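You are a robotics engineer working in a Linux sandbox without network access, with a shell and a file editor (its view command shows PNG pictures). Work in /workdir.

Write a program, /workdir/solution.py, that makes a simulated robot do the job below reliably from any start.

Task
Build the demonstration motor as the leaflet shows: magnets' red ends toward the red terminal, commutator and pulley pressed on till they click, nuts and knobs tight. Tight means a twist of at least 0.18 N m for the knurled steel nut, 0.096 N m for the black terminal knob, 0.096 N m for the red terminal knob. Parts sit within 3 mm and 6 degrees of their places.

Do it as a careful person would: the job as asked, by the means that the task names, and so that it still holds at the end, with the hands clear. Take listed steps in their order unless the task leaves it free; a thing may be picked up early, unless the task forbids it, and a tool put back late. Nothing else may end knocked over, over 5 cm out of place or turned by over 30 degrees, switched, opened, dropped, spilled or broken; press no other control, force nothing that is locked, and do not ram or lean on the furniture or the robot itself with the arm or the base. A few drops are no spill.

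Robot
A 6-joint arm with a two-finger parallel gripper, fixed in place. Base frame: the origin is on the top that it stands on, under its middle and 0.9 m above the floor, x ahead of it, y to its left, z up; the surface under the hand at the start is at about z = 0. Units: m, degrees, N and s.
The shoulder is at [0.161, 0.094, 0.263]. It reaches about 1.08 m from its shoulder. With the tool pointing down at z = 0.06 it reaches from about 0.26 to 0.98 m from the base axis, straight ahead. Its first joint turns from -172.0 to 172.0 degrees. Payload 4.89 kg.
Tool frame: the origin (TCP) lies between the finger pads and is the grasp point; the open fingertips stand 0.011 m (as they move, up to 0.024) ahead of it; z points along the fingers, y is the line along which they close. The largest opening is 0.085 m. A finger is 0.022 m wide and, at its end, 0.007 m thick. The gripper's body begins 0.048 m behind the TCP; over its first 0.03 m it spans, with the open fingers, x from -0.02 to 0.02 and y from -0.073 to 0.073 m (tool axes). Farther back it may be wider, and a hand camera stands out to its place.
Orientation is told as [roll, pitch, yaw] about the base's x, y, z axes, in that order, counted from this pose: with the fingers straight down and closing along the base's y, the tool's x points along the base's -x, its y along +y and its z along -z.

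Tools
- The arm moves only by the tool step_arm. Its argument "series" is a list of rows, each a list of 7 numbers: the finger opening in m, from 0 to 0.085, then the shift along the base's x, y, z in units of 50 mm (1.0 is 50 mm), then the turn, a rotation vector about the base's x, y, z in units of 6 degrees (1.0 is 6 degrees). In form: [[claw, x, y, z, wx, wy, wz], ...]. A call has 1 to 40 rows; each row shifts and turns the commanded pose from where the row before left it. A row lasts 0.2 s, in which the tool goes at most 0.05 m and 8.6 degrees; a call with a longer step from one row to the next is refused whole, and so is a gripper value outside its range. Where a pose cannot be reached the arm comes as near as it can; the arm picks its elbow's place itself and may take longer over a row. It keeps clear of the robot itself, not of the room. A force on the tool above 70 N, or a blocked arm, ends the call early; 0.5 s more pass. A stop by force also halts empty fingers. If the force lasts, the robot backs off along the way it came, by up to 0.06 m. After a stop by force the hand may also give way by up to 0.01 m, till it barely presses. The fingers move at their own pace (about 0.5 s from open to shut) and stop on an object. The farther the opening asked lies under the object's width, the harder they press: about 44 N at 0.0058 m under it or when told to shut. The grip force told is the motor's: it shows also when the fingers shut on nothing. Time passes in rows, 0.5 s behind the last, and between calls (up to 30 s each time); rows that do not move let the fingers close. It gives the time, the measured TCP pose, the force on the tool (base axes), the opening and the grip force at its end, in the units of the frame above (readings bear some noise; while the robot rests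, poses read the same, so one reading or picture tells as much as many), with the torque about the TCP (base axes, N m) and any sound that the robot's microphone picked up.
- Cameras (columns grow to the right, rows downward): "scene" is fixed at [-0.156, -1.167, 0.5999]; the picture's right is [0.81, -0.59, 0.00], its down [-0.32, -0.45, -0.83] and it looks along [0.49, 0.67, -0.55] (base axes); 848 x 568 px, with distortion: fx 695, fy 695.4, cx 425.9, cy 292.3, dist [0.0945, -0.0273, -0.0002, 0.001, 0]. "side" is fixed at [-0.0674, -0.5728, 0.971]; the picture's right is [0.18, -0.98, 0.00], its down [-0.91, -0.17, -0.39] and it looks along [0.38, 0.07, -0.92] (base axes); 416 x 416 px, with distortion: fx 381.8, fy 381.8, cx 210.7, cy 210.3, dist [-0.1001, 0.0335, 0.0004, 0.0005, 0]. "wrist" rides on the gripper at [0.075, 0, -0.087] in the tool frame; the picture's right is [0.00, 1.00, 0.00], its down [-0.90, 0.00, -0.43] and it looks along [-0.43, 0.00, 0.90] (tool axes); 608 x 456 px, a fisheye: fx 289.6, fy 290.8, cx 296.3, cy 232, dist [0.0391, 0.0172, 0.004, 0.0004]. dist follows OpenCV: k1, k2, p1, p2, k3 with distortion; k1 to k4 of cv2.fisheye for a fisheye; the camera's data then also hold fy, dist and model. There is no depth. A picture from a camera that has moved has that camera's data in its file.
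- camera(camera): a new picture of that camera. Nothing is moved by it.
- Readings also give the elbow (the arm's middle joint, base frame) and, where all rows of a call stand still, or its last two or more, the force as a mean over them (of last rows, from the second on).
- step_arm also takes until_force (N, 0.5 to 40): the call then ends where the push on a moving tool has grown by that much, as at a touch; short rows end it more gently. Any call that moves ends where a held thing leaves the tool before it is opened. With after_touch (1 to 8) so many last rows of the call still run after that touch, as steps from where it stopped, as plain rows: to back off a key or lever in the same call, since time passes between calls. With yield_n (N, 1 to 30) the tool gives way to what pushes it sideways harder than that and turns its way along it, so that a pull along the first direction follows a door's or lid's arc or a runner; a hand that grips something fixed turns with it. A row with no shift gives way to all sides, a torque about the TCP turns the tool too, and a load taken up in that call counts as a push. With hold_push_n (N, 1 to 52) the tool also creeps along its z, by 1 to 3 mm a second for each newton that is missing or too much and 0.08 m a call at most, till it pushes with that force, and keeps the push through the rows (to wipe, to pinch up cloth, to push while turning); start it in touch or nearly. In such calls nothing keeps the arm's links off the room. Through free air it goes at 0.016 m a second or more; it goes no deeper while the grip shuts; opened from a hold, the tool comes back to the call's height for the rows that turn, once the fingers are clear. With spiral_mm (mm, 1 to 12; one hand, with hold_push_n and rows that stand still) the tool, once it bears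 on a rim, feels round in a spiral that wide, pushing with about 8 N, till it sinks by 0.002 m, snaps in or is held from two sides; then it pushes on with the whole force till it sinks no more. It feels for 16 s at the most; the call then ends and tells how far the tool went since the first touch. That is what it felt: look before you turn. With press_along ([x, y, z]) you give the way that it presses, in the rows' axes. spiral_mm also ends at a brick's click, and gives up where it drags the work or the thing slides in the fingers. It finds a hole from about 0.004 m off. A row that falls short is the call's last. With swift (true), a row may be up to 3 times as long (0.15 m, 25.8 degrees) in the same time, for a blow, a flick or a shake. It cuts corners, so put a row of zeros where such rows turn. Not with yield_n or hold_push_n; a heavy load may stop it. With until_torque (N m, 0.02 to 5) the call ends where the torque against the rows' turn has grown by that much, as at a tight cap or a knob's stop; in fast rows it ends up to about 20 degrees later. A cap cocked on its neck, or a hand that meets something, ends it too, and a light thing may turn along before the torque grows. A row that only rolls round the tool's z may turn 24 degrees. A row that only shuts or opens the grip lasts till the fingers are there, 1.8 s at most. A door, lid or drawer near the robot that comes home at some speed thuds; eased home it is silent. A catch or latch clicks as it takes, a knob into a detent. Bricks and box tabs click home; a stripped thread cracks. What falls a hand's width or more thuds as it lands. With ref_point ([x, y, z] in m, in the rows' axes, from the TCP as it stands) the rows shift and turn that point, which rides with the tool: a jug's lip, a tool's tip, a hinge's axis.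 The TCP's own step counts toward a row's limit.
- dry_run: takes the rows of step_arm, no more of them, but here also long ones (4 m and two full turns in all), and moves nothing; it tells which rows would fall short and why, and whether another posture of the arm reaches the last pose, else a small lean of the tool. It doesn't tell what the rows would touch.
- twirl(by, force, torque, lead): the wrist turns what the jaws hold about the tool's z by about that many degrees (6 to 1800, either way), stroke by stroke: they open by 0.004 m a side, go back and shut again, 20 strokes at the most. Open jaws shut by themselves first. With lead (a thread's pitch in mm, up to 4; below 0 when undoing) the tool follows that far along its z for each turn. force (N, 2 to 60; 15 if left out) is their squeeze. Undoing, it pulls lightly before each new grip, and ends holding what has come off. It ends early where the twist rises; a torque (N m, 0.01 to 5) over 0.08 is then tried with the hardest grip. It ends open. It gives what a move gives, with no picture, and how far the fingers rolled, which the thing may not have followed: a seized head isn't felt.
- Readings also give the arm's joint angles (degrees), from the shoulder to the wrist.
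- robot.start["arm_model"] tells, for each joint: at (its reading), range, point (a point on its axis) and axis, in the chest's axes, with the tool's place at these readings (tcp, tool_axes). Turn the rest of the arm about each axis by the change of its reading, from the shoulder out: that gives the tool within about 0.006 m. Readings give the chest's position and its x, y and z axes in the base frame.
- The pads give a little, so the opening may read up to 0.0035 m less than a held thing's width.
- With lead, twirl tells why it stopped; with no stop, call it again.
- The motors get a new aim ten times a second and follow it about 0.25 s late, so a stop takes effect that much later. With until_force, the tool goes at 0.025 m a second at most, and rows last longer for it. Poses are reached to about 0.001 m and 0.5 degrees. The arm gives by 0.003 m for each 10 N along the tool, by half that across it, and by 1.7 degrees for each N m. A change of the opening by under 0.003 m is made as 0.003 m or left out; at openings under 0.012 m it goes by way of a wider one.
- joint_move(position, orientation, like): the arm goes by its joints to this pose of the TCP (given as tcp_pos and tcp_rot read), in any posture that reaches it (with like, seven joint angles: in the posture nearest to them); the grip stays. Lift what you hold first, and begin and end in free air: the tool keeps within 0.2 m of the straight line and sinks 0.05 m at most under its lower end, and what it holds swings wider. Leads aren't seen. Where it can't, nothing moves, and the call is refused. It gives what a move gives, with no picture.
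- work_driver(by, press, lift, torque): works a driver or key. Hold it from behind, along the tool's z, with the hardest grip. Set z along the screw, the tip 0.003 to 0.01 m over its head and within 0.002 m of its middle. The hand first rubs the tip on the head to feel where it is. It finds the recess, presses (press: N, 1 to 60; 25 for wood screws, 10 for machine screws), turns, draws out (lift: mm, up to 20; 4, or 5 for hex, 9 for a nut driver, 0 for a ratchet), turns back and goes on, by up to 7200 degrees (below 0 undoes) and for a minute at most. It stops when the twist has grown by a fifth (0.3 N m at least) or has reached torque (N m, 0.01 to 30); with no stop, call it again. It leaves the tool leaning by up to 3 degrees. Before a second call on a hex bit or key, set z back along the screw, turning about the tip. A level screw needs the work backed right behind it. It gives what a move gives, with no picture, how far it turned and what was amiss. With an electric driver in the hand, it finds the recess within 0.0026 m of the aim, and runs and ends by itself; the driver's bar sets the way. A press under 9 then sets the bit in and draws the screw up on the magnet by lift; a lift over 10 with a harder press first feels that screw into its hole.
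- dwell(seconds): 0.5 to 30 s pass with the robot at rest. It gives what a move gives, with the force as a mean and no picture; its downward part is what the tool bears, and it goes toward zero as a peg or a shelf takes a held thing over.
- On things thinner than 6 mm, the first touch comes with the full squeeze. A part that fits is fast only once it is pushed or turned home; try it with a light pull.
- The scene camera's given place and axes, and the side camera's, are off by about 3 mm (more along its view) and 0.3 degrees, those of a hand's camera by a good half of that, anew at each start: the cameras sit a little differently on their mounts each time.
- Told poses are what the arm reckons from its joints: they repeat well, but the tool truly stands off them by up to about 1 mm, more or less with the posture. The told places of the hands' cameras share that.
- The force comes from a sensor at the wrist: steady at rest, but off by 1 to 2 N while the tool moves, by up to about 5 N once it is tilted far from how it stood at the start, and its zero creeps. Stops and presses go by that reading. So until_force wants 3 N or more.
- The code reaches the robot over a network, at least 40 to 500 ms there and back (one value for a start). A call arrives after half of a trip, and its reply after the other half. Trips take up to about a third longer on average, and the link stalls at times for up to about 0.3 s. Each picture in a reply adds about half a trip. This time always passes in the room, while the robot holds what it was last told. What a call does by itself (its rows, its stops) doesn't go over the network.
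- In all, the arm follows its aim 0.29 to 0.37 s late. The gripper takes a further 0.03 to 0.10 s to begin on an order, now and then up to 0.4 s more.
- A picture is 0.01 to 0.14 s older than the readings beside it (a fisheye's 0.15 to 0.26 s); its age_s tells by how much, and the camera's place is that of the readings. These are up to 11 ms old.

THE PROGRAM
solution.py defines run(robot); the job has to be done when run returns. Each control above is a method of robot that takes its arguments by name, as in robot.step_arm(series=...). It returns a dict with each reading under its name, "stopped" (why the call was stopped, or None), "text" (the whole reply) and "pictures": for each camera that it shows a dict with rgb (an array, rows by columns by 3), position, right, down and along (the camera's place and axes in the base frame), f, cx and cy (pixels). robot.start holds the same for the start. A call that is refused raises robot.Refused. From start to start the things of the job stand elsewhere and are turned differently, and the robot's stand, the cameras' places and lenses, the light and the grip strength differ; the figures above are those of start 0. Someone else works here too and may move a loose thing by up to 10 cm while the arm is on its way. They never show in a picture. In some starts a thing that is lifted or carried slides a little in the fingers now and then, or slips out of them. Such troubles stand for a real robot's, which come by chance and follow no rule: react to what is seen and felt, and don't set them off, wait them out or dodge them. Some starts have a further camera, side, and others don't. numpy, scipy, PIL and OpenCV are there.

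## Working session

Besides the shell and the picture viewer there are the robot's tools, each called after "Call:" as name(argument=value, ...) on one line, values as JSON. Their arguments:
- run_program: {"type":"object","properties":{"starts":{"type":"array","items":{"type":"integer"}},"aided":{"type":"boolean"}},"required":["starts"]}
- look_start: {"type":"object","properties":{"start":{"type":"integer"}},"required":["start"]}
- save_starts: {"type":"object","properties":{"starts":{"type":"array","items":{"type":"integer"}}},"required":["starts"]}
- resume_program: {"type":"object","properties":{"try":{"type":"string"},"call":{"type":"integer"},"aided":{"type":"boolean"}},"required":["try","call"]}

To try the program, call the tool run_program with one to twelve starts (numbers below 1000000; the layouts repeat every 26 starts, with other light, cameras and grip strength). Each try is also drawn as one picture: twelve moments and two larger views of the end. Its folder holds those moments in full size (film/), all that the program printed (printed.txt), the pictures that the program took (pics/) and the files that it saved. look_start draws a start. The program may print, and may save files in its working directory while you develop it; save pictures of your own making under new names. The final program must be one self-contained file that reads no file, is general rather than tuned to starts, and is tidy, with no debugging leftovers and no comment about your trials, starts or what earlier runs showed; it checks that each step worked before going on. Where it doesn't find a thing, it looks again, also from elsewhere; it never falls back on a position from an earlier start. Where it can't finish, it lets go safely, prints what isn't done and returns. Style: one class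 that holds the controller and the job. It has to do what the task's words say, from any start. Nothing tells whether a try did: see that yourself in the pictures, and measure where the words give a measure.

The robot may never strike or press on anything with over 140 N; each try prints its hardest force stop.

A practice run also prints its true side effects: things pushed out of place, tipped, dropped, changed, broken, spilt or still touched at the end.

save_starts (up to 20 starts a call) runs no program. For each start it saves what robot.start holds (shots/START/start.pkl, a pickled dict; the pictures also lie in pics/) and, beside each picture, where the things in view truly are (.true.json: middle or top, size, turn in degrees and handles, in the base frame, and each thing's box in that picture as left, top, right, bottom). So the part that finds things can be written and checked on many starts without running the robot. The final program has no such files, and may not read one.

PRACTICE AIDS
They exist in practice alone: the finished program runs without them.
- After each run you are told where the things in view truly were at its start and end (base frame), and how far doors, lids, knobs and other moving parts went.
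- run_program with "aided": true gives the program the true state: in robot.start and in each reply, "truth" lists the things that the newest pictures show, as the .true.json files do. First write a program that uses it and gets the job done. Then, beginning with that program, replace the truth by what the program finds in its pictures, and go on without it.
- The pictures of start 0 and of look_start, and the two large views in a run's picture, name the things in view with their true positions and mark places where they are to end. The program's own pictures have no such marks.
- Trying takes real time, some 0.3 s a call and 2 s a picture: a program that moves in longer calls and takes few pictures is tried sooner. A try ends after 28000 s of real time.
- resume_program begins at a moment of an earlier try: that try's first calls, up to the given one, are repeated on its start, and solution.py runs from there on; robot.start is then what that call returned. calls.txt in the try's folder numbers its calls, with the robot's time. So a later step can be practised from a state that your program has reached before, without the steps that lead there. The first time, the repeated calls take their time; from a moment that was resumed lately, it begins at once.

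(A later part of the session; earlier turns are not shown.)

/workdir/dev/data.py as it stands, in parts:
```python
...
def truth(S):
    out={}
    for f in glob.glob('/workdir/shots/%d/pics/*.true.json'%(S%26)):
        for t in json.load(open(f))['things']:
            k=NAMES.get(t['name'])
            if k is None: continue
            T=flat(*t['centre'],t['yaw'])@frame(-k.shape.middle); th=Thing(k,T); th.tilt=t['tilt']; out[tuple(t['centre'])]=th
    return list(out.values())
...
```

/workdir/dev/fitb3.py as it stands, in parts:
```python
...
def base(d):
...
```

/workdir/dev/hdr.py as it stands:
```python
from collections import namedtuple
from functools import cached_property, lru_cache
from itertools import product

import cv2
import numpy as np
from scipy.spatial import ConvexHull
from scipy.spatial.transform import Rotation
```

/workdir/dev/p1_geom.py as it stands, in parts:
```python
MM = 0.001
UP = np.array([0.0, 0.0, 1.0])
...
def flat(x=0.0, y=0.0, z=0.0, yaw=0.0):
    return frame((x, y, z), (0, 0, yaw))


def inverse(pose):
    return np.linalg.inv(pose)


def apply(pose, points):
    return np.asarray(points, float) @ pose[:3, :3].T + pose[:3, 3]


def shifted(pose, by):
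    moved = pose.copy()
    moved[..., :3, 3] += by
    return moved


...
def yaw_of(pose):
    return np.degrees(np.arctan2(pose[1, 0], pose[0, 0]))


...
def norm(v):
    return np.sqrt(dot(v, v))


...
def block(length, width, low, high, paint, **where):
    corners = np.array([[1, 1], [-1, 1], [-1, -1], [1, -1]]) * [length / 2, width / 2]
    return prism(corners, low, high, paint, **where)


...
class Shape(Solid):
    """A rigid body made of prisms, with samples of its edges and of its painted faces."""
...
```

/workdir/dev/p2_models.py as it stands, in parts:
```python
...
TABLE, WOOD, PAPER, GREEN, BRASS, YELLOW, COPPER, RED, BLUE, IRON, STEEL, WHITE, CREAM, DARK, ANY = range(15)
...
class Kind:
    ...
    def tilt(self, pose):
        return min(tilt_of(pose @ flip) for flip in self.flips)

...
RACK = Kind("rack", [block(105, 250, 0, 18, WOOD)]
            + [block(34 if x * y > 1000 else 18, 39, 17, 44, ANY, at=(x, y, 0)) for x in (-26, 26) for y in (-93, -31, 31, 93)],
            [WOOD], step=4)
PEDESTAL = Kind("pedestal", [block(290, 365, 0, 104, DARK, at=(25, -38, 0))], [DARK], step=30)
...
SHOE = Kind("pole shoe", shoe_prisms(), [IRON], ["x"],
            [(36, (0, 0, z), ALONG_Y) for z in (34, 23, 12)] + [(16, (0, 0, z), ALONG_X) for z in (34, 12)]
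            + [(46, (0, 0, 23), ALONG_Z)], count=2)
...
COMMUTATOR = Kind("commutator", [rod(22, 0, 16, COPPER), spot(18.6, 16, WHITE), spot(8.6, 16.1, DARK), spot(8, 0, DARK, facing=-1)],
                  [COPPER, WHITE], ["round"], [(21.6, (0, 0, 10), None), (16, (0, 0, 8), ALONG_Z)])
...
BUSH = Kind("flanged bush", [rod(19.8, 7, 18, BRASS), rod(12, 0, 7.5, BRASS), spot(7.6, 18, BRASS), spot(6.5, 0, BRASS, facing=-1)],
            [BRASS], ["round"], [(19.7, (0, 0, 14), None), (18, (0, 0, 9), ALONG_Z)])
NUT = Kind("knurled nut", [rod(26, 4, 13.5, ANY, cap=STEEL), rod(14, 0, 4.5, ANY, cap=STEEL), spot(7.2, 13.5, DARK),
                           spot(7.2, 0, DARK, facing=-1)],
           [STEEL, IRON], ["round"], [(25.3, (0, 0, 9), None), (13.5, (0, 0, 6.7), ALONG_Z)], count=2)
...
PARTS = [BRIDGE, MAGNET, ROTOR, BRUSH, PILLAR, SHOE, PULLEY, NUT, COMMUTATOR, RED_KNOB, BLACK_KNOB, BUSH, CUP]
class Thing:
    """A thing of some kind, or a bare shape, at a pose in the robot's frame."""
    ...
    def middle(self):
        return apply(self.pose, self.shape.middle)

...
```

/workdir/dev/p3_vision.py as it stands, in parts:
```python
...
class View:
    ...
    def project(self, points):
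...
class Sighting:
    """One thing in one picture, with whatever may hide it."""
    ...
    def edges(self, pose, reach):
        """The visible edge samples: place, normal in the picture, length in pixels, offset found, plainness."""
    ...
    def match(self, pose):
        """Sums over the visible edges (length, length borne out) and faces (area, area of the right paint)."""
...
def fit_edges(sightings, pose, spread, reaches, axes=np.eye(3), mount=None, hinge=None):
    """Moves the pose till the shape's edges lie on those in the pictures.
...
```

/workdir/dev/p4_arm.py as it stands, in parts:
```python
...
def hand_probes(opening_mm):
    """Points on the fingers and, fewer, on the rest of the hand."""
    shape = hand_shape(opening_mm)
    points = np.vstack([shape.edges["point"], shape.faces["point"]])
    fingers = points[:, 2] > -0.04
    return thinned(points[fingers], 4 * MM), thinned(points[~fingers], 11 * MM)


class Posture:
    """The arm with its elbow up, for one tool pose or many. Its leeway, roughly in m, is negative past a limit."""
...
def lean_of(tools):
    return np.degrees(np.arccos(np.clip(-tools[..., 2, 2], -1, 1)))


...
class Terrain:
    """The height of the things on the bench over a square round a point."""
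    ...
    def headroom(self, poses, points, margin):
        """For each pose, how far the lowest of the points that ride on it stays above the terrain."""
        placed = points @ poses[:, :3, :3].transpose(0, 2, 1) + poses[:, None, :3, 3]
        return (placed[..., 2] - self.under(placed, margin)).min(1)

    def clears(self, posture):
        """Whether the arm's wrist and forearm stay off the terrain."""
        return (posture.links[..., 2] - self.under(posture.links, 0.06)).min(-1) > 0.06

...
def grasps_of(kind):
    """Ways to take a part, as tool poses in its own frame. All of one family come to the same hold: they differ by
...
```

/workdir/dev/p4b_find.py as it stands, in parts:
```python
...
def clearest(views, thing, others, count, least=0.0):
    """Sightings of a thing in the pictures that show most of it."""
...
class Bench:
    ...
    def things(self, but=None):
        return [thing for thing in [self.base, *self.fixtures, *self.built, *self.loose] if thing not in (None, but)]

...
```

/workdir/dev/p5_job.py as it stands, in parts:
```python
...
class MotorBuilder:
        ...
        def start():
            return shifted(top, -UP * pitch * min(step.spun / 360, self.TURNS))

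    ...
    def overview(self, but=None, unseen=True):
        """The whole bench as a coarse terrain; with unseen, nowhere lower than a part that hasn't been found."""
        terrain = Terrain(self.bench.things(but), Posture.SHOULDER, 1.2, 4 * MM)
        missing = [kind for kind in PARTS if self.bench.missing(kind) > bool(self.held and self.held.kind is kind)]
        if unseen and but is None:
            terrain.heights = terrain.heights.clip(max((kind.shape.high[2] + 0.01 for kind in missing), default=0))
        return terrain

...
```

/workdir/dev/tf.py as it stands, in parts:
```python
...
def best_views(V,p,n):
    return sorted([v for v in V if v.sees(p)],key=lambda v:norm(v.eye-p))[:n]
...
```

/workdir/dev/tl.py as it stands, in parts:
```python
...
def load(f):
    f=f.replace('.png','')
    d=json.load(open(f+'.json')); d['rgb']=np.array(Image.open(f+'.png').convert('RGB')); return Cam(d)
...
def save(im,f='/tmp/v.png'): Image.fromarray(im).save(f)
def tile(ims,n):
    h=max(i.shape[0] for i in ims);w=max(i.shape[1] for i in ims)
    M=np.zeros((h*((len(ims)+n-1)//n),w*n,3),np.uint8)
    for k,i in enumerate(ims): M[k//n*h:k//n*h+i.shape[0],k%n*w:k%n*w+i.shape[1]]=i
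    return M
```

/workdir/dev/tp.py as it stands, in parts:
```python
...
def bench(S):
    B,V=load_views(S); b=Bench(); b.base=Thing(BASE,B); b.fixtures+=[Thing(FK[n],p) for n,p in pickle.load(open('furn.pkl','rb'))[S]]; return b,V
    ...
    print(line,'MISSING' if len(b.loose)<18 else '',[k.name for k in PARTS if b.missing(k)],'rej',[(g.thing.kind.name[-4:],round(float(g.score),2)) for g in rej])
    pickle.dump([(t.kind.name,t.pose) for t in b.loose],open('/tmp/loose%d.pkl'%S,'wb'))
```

```bash
cd /workdir/dev; cat > t5.py <<'E'
from tp import *
KN={k.name:k for k in PARTS}; ims=[]
for S,kind in ((31,COMMUTATOR),(41,BUSH),(48,SHOE),(41,NUT)):
    b,V=bench(S); b.loose=[Thing(KN[n],p) for n,p in pickle.load(open('/tmp/loose%d.pkl'%S,'rb'))]
    c=[t for t in b.loose if t.kind is kind] if kind is not NUT else [t for t in truth(S) if t.kind is NUT and t.tilt>20]
    t=max(c,key=lambda t:kind.tilt(t.pose)); print(S,kind.name,apply(inverse(b.base.pose),t.middle)*1000,t.middle,norm(t.middle[:2]),(inverse(b.base.pose)@t.pose)[:3,2].round(2))
    for v in best_views(V,t.middle,3):
        z=2.2;size=330; lo=v.project(t.middle)-size/z/2
        im=cv2.warpAffine(v.smooth.astype(np.uint8),np.array([[z,0,-lo[0]*z],[0,z,-lo[1]*z]]),(size,size),flags=cv2.INTER_CUBIC)
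        T=[o for o in b.things() if o.kind is not PEDESTAL]
        for o in T:
            e=Sighting(o,v,[q for q in T if q is not o]).edges(o.pose,2)
            for p in ((v.project(e[0])-lo)*z if e else []):
                if abs(p).max()<3000: cv2.circle(im,tuple(int(q*16) for q in p),8,(255,0,255),-1,cv2.LINE_AA,4)
        ims.append(im)
save(tile(ims,3))
E
python3 t5.py
```

```text
31 commutator [-311.43   59.14   11.21] [ 0.34 -0.27  0.01] 0.431740456109022 [-0.87  0.48  0.  ]
41 flanged bush [273.26 288.56   9.04] [ 1.04 -0.3   0.01] 1.0813888469497057 [0. 0. 1.]
48 pole shoe [-304.15   92.37    8.28] [0.46 0.   0.01] 0.4557100647754039 [-0.21  0.98  0.  ]
41 knurled nut [ 211.07 -148.71   12.  ] [ 0.69 -0.57  0.01] 0.8898589775913934 [0. 0. 1.]
```

View /tmp/v.png

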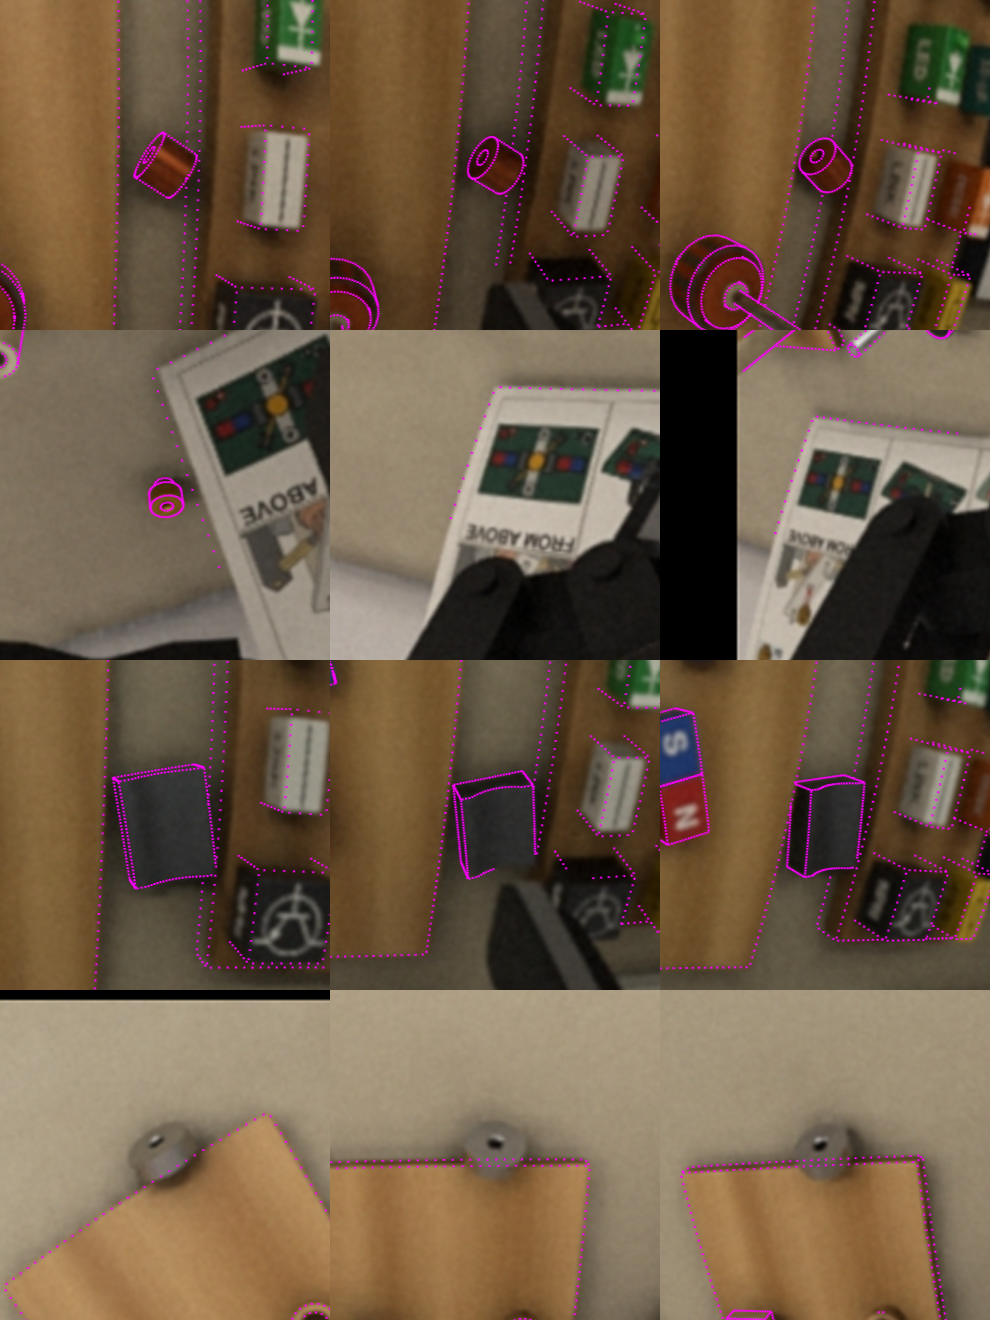

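```bash
cd /workdir/dev; cat > t6.py <<'E'
from tp import *
KN={k.name:k for k in PARTS}
class R: pass
S=41; kind=BUSH
b,V=bench(S); b.loose=[Thing(KN[n],p) for n,p in pickle.load(open('/tmp/loose%d.pkl'%S,'rb'))]
r=R(); r.start=pickle.load(open('/workdir/shots/%d/start.pkl'%(S%26),'rb')); M=MotorBuilder(r); M.bench=b
part=[t for t in b.loose if t.kind is kind][0]; g=grasps_of(kind); tools=part.pose@g.tool
P=Posture(tools); backed=tools@M.BACK_OFF; lw=np.minimum(P.leeway,Posture(shifted(backed,UP*.03)).leeway); ov=M.overview(but=part)
a=lean_of(tools)<70; print(a.sum()); a&=lw>.002; print('reach',a.sum(),lean_of(tools[a]).min()); c=a&ov.clears(P); print('clears',c.sum())
ter=Terrain(b.things(but=part),part.pose[:3,3]); i=np.flatnonzero(a&(g.width==g.width[0])); w=g.width[0]
for gap in (.012,.007):
    room=ter.room(tools[i],(w,w+gap)); print(gap,np.bincount(room),np.bincount(room[c[i]]))
    pr=hand_probes(round((w+gap)/MM)); h0=ter.headroom(tools[i],pr[0],.0015); h1=ter.headroom(tools[i],pr[1],.004)
    o=np.argsort(-np.minimum(h0,h1))[:5]; print(h0[o]*1000,h1[o]*1000,lean_of(tools[i[o]]),lw[i[o]],(inverse(b.base.pose)@tools[i[o]])[:,:3,2].round(2))
print([(t.kind.name,(inverse(b.base.pose)@t.pose)[:3,3].round(3),round(yaw_of(inverse(b.base.pose)@t.pose),1)) for t in b.fixtures])
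for S in (28,31,33,35,39,45,46,48,49,50):
    b,V=bench(S); print(S,[((inverse(b.base.pose)@t.pose)[:2,3].round(3),round(yaw_of(inverse(b.base.pose)@t.pose),1)) for t in b.fixtures if t.kind in (RACK,)])
E
python3 t6.py; sed -n 1,200p dimfit.py | head -70
```

```text
4500
reach 480 29.999999999999964
clears 120
0.012 [480] [120]
[-121.03 -121.03 -121.24 -121.24 -121.4 ] [-55.89 -55.89 -54.63 -54.63 -46.33] [52.5 52.5 45.  45.  52.5] [0.   0.   0.   0.   0.01] [[ 0.22  0.76 -0.61]
 [ 0.22  0.76 -0.61]
 [ 0.19  0.68 -0.71]
 [ 0.19  0.68 -0.71]
 [ 0.22  0.76 -0.61]]
0.007 [480] [120]
[-101.39 -101.39 -101.53 -101.53 -102.59] [-53.7  -53.7  -46.65 -46.65 -41.37] [45.  45.  52.5 52.5 60. ] [0.   0.   0.01 0.01 0.  ] [[ 0.19  0.68 -0.71]
 [ 0.19  0.68 -0.71]
 [ 0.22  0.76 -0.61]
 [ 0.22  0.76 -0.61]
 [ 0.24  0.83 -0.5 ]]
[('pedestal', array([-0.68, -0.23,  0.  ]), np.float64(45.0)), ('tray', array([-0.23,  0.03,  0.  ]), np.float64(4.5)), ('tray with holders', array([ 0.23, -0.  ,  0.  ]), np.float64(0.7)), ('rack', array([-0.38,  0.03,  0.  ]), np.float64(-179.1)), ('leaflet', array([0.03, 0.2 , 0.  ]), np.float64(0.8)), ('leaflet', array([-0.62,  0.21,  0.  ]), np.float64(-0.5))]
28 [(array([-0.38,  0.03]), np.float64(-179.8))]
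31 [(array([-0.38,  0.03]), np.float64(2.0))]
33 [(array([-0.37,  0.03]), np.float64(-178.0))]
35 [(array([-0.38,  0.03]), np.float64(-178.9))]
39 [(array([-0.38,  0.03]), np.float64(-179.8))]
45 [(array([-0.38,  0.03]), np.float64(-178.8))]
46 [(array([-0.38,  0.03]), np.float64(0.2))]
48 [(array([-0.38,  0.03]), np.float64(-178.8))]
49 [(array([-0.38,  0.03]), np.float64(-178.6))]
50 [(array([-0.38,  0.03]), np.float64(-179.8))]
import pickle,sys
exec(open('/workdir/dev/hdr.py').read()+open('/workdir/dev/p1_geom.py').read())
from tl import *
L=pickle.load(open('/workdir/runs/006_start0/log.pkl','rb'))
import os
def mk(d,off=None):
    c=Cam(d); c.img=cv2.GaussianBlur(c.rgb.astype(np.float32),(0,0),0.5); c.o0,c.R0=c.o.copy(),c.R.copy()
    dark=(c.rgb.max(2)<70).astype(np.uint8)
    c.mask=np.ones(dark.shape,bool)
    if c.fish:
        ref=Cam(L['open85']).rgb.max(2)<95; ref[:270]=0
        ref=cv2.morphologyEx(ref.astype(np.uint8),cv2.MORPH_CLOSE,np.ones((15,15)))
        yy,xx=np.mgrid[:456,:608]
        c.mask=(cv2.dilate(ref,np.ones((11,11)))==0)&(np.hypot(xx-296,yy-232)<315)
        if off is not None: setoff(c,off)
    return c
def setoff(c,off):
    c.o=c.o0+c.R0@off[:3]; c.R=c.R0@cv2.Rodrigues(off[3:])[0]
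def measure(sh,T,c,reach,occ=()):
    eye=apply(inverse(T),c.o); i=sh.drawn_edges(eye)
    X=apply(T,sh.edges['point'][i]); 
    ok=np.ones(len(i),bool)
    for s2,T2 in occ: ok&=~s2.hides(apply(inverse(T2),X),apply(inverse(T2),c.o))
    uv=c.proj(X); t=c.proj(X+sh.edges['run'][i]@T[:3,:3].T)-uv; w=norm(t); n=unit(t)[:,::-1]*[1,-1]
    ok&=(uv[:,0]>4)&(uv[:,0]<c.rgb.shape[1]-5)&(uv[:,1]>4)&(uv[:,1]<c.rgb.shape[0]-5)
    ok[ok]&=c.mask[uv[ok,1].astype(int),uv[ok,0].astype(int)]
    i,uv,n,w=i[ok],uv[ok],n[ok],w[ok]
    if not len(i): return i,uv,n,w
    s=np.arange(-reach-1,reach+1.01,0.25)
    q=(uv[:,None]+s[None,:,None]*n[:,None]).astype(np.float32)
    pr=cv2.remap(c.img,q[...,0],q[...,1],cv2.INTER_CUBIC)
    g=norm(pr[:,4:]-pr[:,:-4]); s=s[2:-2]
    pk=(g[:,1:-1]>=g[:,:-2])&(g[:,1:-1]>g[:,2:])
    sc=np.where(pk,np.sqrt(g[:,1:-1])*np.exp(-0.5*(s[1:-1]/reach*1.5)**2),0); k=sc.argmax(1)+1; a=np.arange(len(k))
    den=g[a,k-1]-2*g[a,k]+g[a,k+1]; d=s[k]+0.125*(g[a,k-1]-g[a,k+1])/np.minimum(den,-1e-6)*(sc.max(1)>0)
    w=np.minimum(w,3)*np.clip((g[a,k]-5)/20,0,1)*(sc.max(1)>0)
    return i,uv+d[:,None]*n,n,w
def dimfit(build,dims,free,T,cams,off=None,fitcam=False,dof=(1,1,1,0,0,1),sched=(5,4,3,2,2,1.5,1.5),occ=(),step=1.5,verbose=True):
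    dims=dict(dims); off=np.zeros(6) if off is None else off.copy(); T=T.copy()
    for reach in sched:
        sh=Shape(build(dims),step)
        for c in cams:
            if c.fish: setoff(c,off)
        M=[measure(sh,T,c,reach,occ) for c in cams]
        def res(P,T): return np.concatenate([((c.proj(apply(T,P[m[0]]))-m[1])*m[2]).sum(1) for c,m in zip(cams,M)])
        P=sh.edges['point']; r=res(P,T); w=np.concatenate([m[3] for m in M]); J=[]; pri=[]
        for k in range(6):
            d=np.zeros(6); d[k]=1e-5; J.append((res(P,shifted(turned(T,np.degrees(d[3:]),T[:3,3]),d[:3]))-r)/1e-5*dof[k]); pri.append(1e2)
        for k in range(6):
            d=off.copy(); d[k]+=1e-5
            [setoff(c,d) for c in cams if c.fish]; J.append((res(P,T)-r)/1e-5*fitcam); pri.append(1e5 if k<3 else 3e4)
        [setoff(c,off) for c in cams if c.fish]
        for k in free:
            for h in (1e-3,-1e-3):
                P2=Shape(build(dict(dims,**{k:dims[k]+h})),step).edges['point']
                if P2.shape==P.shape and np.abs(P2-P).max()<1e-4: break
            else: P2=P
            J.append((res(P2,T)-r)/h); pri.append(0.3)
        J=np.array(J).T; x=np.zeros(J.shape[1])
        for it in range(5):
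            ww=w/(1+((r+J@x)/(0.25*reach))**2); H=J.T@(J*ww[:,None])+np.diag(pri); x=np.linalg.solve(H,-J.T@(ww*r))
        T=shifted(turned(T,np.degrees(x[3:6]),T[:3,3]),x[:3]); off+=x[6:12]
        for k,v in zip(free,x[12:]): dims[k]+=v
    sd=np.sqrt(np.diag(np.linalg.inv(H)))*0.7
    if verbose: print('rms %.2f'%np.sqrt((ww*r*r).sum()/ww.sum()),'pos',(T[:3,3]*1000).round(2),'yaw %.2f tilt %.2f'%(yaw_of(T),tilt_of(T)),'off',(off[:3]*1000).round(2),np.degrees(off[3:]).round(3),'\n  ',' '.join('%s=%.2f(%.2f)'%(k,dims[k],s) for k,s in zip(free,sd[12:])))
    return dims,T,off,Shape(build(dims),step)
def overlay(sh,T,c,size=500,pad=12,gam=0.75):
    i=sh.drawn_edges(apply(inverse(T),c.o)); uv=c.proj(apply(T,sh.edges['point'][i]))
    lo,hi=np.maximum(uv.min(0)-pad,0),np.minimum(uv.max(0)+pad,c.rgb.shape[1::-1]); z=size/max(hi-lo); 
    im=cv2.warpAffine((255*(c.rgb/255.)**gam).astype(np.uint8),np.array([[z,0,-lo[0]*z],[0,z,-lo[1]*z]]),tuple(int(v) for v in (hi-lo)*z),flags=cv2.INTER_CUBIC)
```

```bash
cd /workdir/dev; cat > t7.py <<'E'
from tp import *
ims=[]
for S in (31,48,46,33):
    b,V=bench(S); t=[t for t in b.fixtures if t.kind is RACK][0]; res=[]
    for w,l,h in product((92,96,100,105),(244,250),(12,15,18,21)):
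        k=Thing(Shape([block(w,l,0,h,WOOD)],4),t.pose); blocks=Thing(Shape(RACK.shape.prisms[1:],8),t.pose); sg=clearest(V,k,b.things(but=t)+[blocks],5)
        best=max(((lambda p:(sum(s.match(p) for s in sg)[:2],p))(fit_edges(sg,t.pose@flat(dx),(6,6,0,0,0,2),(6,4,3,2,1.5))) for dx in (-.004,.004)),key=lambda r:r[0][1]/r[0][0])
        res.append((round(best[0][1]/best[0][0],3),w,l,h,((inverse(t.pose)@best[1])[:2,3]*1000).round(1)))
    print(S,sorted(res,key=lambda r:-r[0])[:5])
    v=best_views(V,t.middle,1)[0]; z=2; size=640; lo=v.project(t.middle)-size/z/2
    im=cv2.warpAffine(v.smooth.astype(np.uint8),np.array([[z,0,-lo[0]*z],[0,z,-lo[1]*z]]),(size,size),flags=cv2.INTER_CUBIC)
    e=Sighting(t,v,[]).edges(t.pose,2)
    for p in (v.project(e[0])-lo)*z: cv2.circle(im,tuple(int(q*16) for q in p),8,(255,0,255),-1,cv2.LINE_AA,4)
    ims.append(im)
save(tile(ims,2))
E
python3 t7.py
```

```text
31 [(np.float64(0.768), 96, 244, 18, array([-3.8, -1.2])), (np.float64(0.753), 96, 250, 18, array([-3.7,  2.1])), (np.float64(0.713), 100, 244, 18, array([-5.7, -1. ])), (np.float64(0.707), 100, 250, 18, array([-5.8,  2.2])), (np.float64(0.701), 92, 250, 18, array([-1.7,  1.9]))]
48 [(np.float64(0.665), 96, 250, 18, array([ 1.8, -2.3])), (np.float64(0.654), 96, 244, 18, array([1.9, 0.6])), (np.float64(0.621), 92, 250, 18, array([-0.2, -2.3])), (np.float64(0.621), 100, 250, 18, array([ 3.8, -2.4])), (np.float64(0.611), 92, 244, 18, array([-0.1,  0.7]))]
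46 [(np.float64(0.826), 96, 250, 18, array([-0.5,  1.1])), (np.float64(0.823), 96, 244, 18, array([-0.4, -1.4])), (np.float64(0.777), 92, 250, 18, array([1.5, 1.4])), (np.float64(0.762), 100, 244, 18, array([-2.4, -1.4])), (np.float64(0.76), 100, 250, 18, array([-2.5,  1.1]))]
33 [(np.float64(0.731), 96, 250, 18, array([ 7.5, -3. ])), (np.float64(0.692), 96, 244, 18, array([ 7.7, -0. ])), (np.float64(0.676), 92, 244, 18, array([5.7, 0. ])), (np.float64(0.668), 92, 250, 18, array([ 5.6, -3. ])), (np.float64(0.563), 96, 250, 15, array([ 8.5, -3.7]))]
```

View /tmp/v.png

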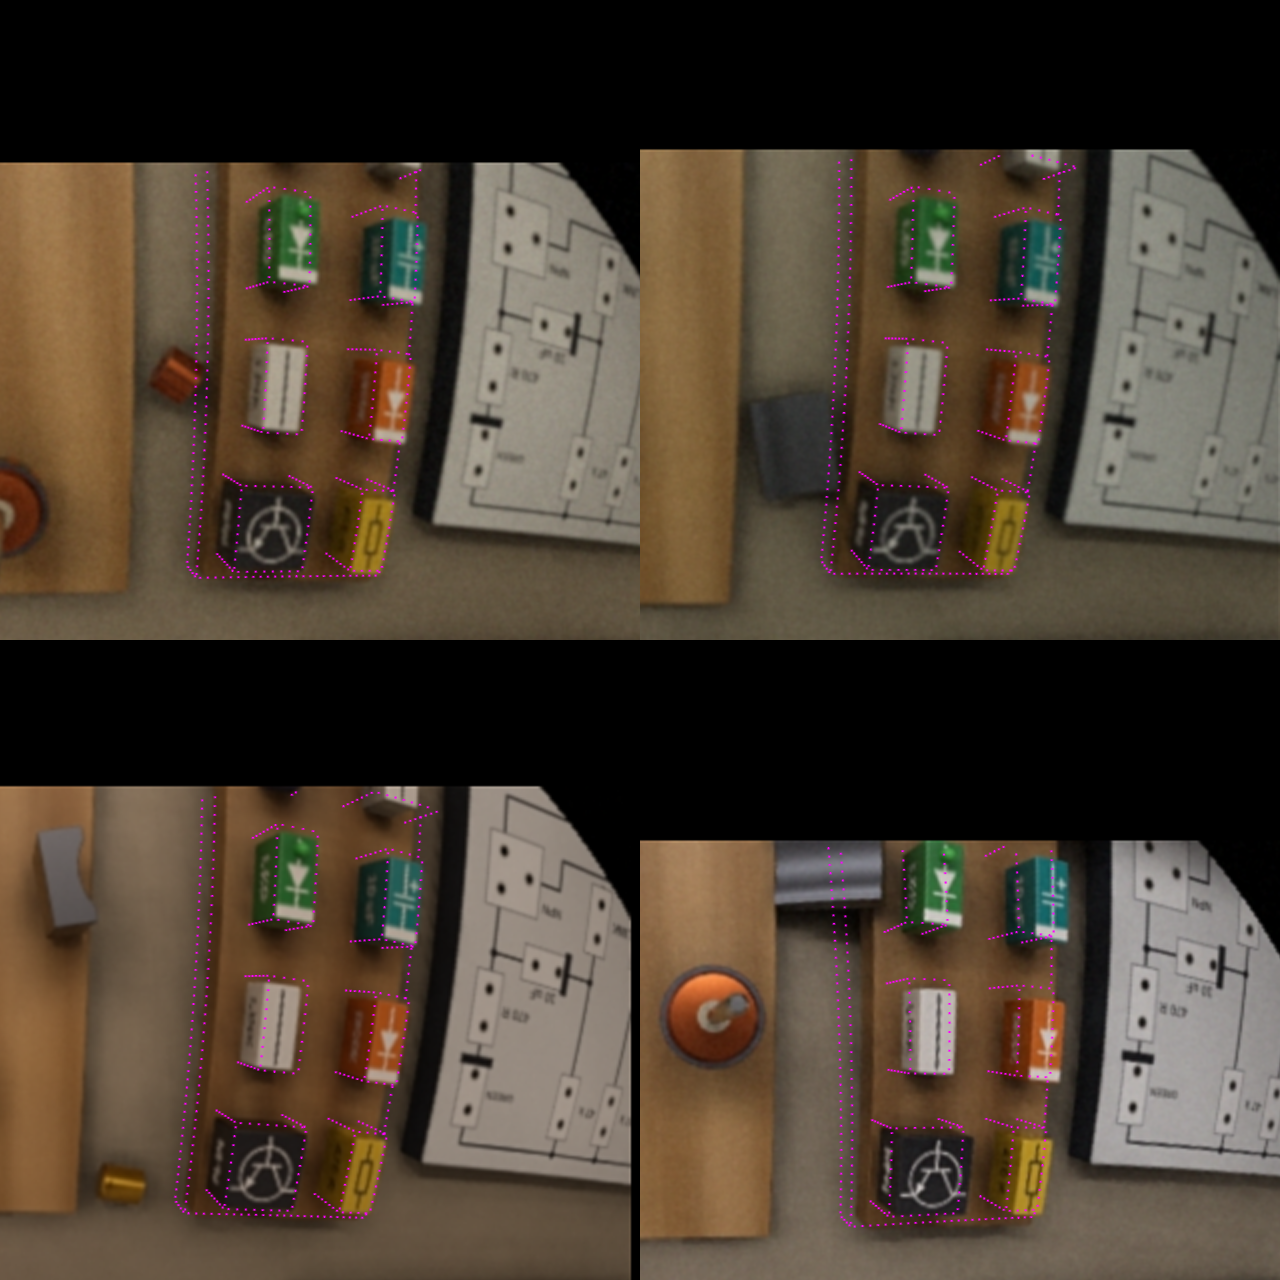

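```bash
cd /workdir/dev; cat > t7.py <<'E'
from tp import *
def build(d):
    return Shape([block(d['W'],d['L'],0,d['H'],WOOD)]+[block(*((d['bw'],d['bl']) if x>0 and y==1.5 else (d['w'],d['l'])),17,d['h'],ANY,at=(x*d['x'],y*d['y']+d['y0'],0)) for x in (-1,1) for y in (-1.5,-.5,.5,1.5)],3)
d=dict(W=96,L=247,H=18,bw=36,bl=36,w=22,l=36,h=42,x=24,y=62,y0=0)
D=[]
for S in (31,48,46,28,45):
    b,V=bench(S); t=[t for t in b.fixtures if t.kind is RACK][0]
    P=b.base.pose@flat(*(inverse(b.base.pose)@t.pose)[:2,3]); vs=[s.view for s in clearest(V,t,b.things(but=t),4)]
    k=Thing(Shape([block(96,247,0,18,WOOD)],4),P); sg=[Sighting(k,v,[]) for v in vs]
    P=max((fit_edges(sg,P@flat(dx),(6,6,0,0,0,2),(6,4,3,2,1.5)) for dx in (-.004,-.008,0)),key=lambda p:sum(s.match(p) for s in sg)[1]); D.append([P,vs]); print((inverse(b.base.pose)@P)[:2,3]*1000,yaw_of(inverse(b.base.pose)@P))
def score(d,refit=False):
    sh=build(d); tot=np.zeros(2)
    for e in D:
        sg=[Sighting(Thing(sh,e[0]),v,[]) for v in e[1]]
        if refit: e[0]=fit_edges(sg,e[0],(3,3,0,0,0,1),(3,2,1.5))
        tot+=sum(s.match(e[0]) for s in sg)[:2]
    return tot[1]/tot[0]
for step in (2,2,1,1,.5):
    best=score(d,step<2)
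    for k in d:
        for sgn in (1,-1):
            while (s:=score(dict(d,**{k:d[k]+sgn*step})))>best: best=s; d[k]+=sgn*step
    print(round(best,3),d,flush=True)
ims=[]
for P,vs in D[:2]:
  for v in vs[:2]:
    t=Thing(build(d),P); z=2; size=600; lo=v.project(t.middle)-size/z/2
    im=cv2.warpAffine(v.smooth.astype(np.uint8),np.array([[z,0,-lo[0]*z],[0,z,-lo[1]*z]]),(size,size),flags=cv2.INTER_CUBIC)
    e=Sighting(t,v,[]).edges(t.pose,2)
    for p in (v.project(e[0])-lo)*z: cv2.circle(im,tuple(int(q*16) for q in p),8,(255,0,255),-1,cv2.LINE_AA,4)
    ims.append(im)
save(tile(ims,2))
E
time python3 t7.py
```

```text
[-378.97   28.46] -0.07644676543488062
[-378.1    28.29] -0.00857949673358191
[-378.6    28.65] 0.0003134636931870099
[-378.19   28.66] 0.05997169851182137
[-378.51   28.62] -0.026896134124375415
0.516 {'W': 96, 'L': 247, 'H': 18, 'bw': 34, 'bl': 40, 'w': 24, 'l': 32, 'h': 42, 'x': 24, 'y': 62, 'y0': 0}
0.516 {'W': 96, 'L': 247, 'H': 18, 'bw': 34, 'bl': 40, 'w': 24, 'l': 32, 'h': 42, 'x': 24, 'y': 62, 'y0': 0}
0.519 {'W': 96, 'L': 247, 'H': 18, 'bw': 34, 'bl': 41, 'w': 25, 'l': 32, 'h': 42, 'x': 24, 'y': 62, 'y0': 0}
0.519 {'W': 96, 'L': 247, 'H': 18, 'bw': 34, 'bl': 41, 'w': 25, 'l': 32, 'h': 42, 'x': 24, 'y': 62, 'y0': 0}
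0.523 {'W': 96, 'L': 246.5, 'H': 18, 'bw': 34.5, 'bl': 41, 'w': 24.5, 'l': 32, 'h': 42.5, 'x': 24.5, 'y': 62, 'y0': 0}
real	0m27.049s
user	0m50.348s
sys	0m0.435s
```

View /tmp/v.png

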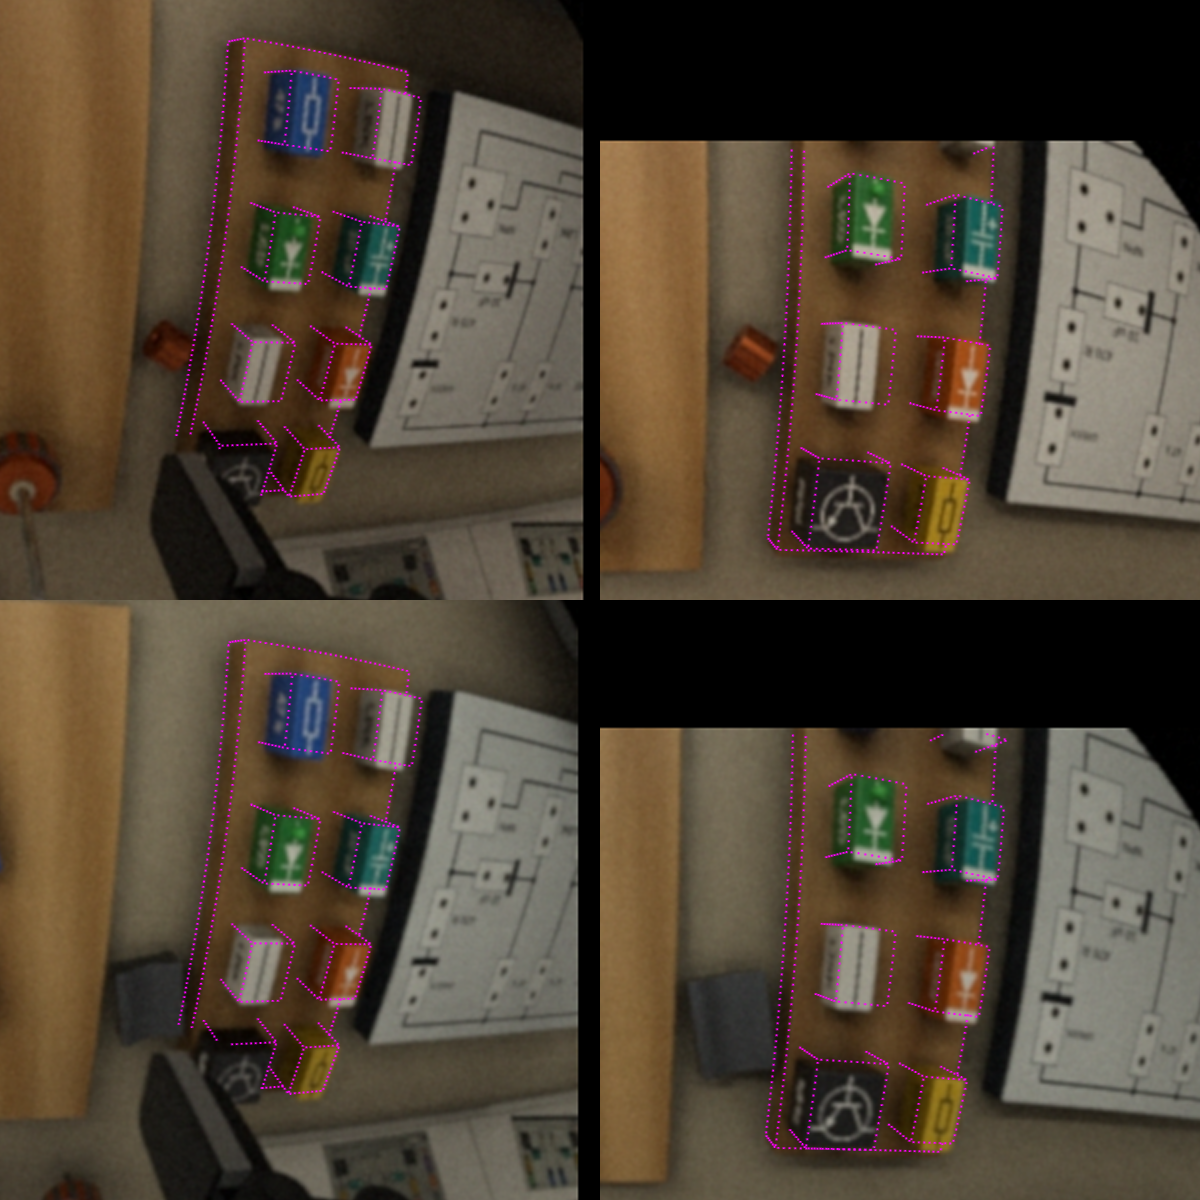

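```bash
cd /workdir/dev; sed -i "s/d=dict(W=96,L=247,H=18,bw=36,bl=36,w=22,l=36,h=42,x=24,y=62,y0=0)/d=dict(W=96,L=247,H=18,bw=33,bl=38,w=19,l=38,h=42,x=25,y=62,y0=0)/; s/for step in (2,2,1,1,.5)/for step in (1,1,1,.5)/; s/for P,vs in D\[:2\]/for P,vs in D[:1]/" t7.py; python3 t7.py | tail -2
```

```text
0.63 {'W': 96, 'L': 249, 'H': 18, 'bw': 35, 'bl': 36, 'w': 11, 'l': 36, 'h': 42, 'x': 25, 'y': 62, 'y0': 1}
0.635 {'W': 96, 'L': 249, 'H': 18, 'bw': 35, 'bl': 35.5, 'w': 11, 'l': 36.5, 'h': 42, 'x': 25, 'y': 62.5, 'y0': 1}
```

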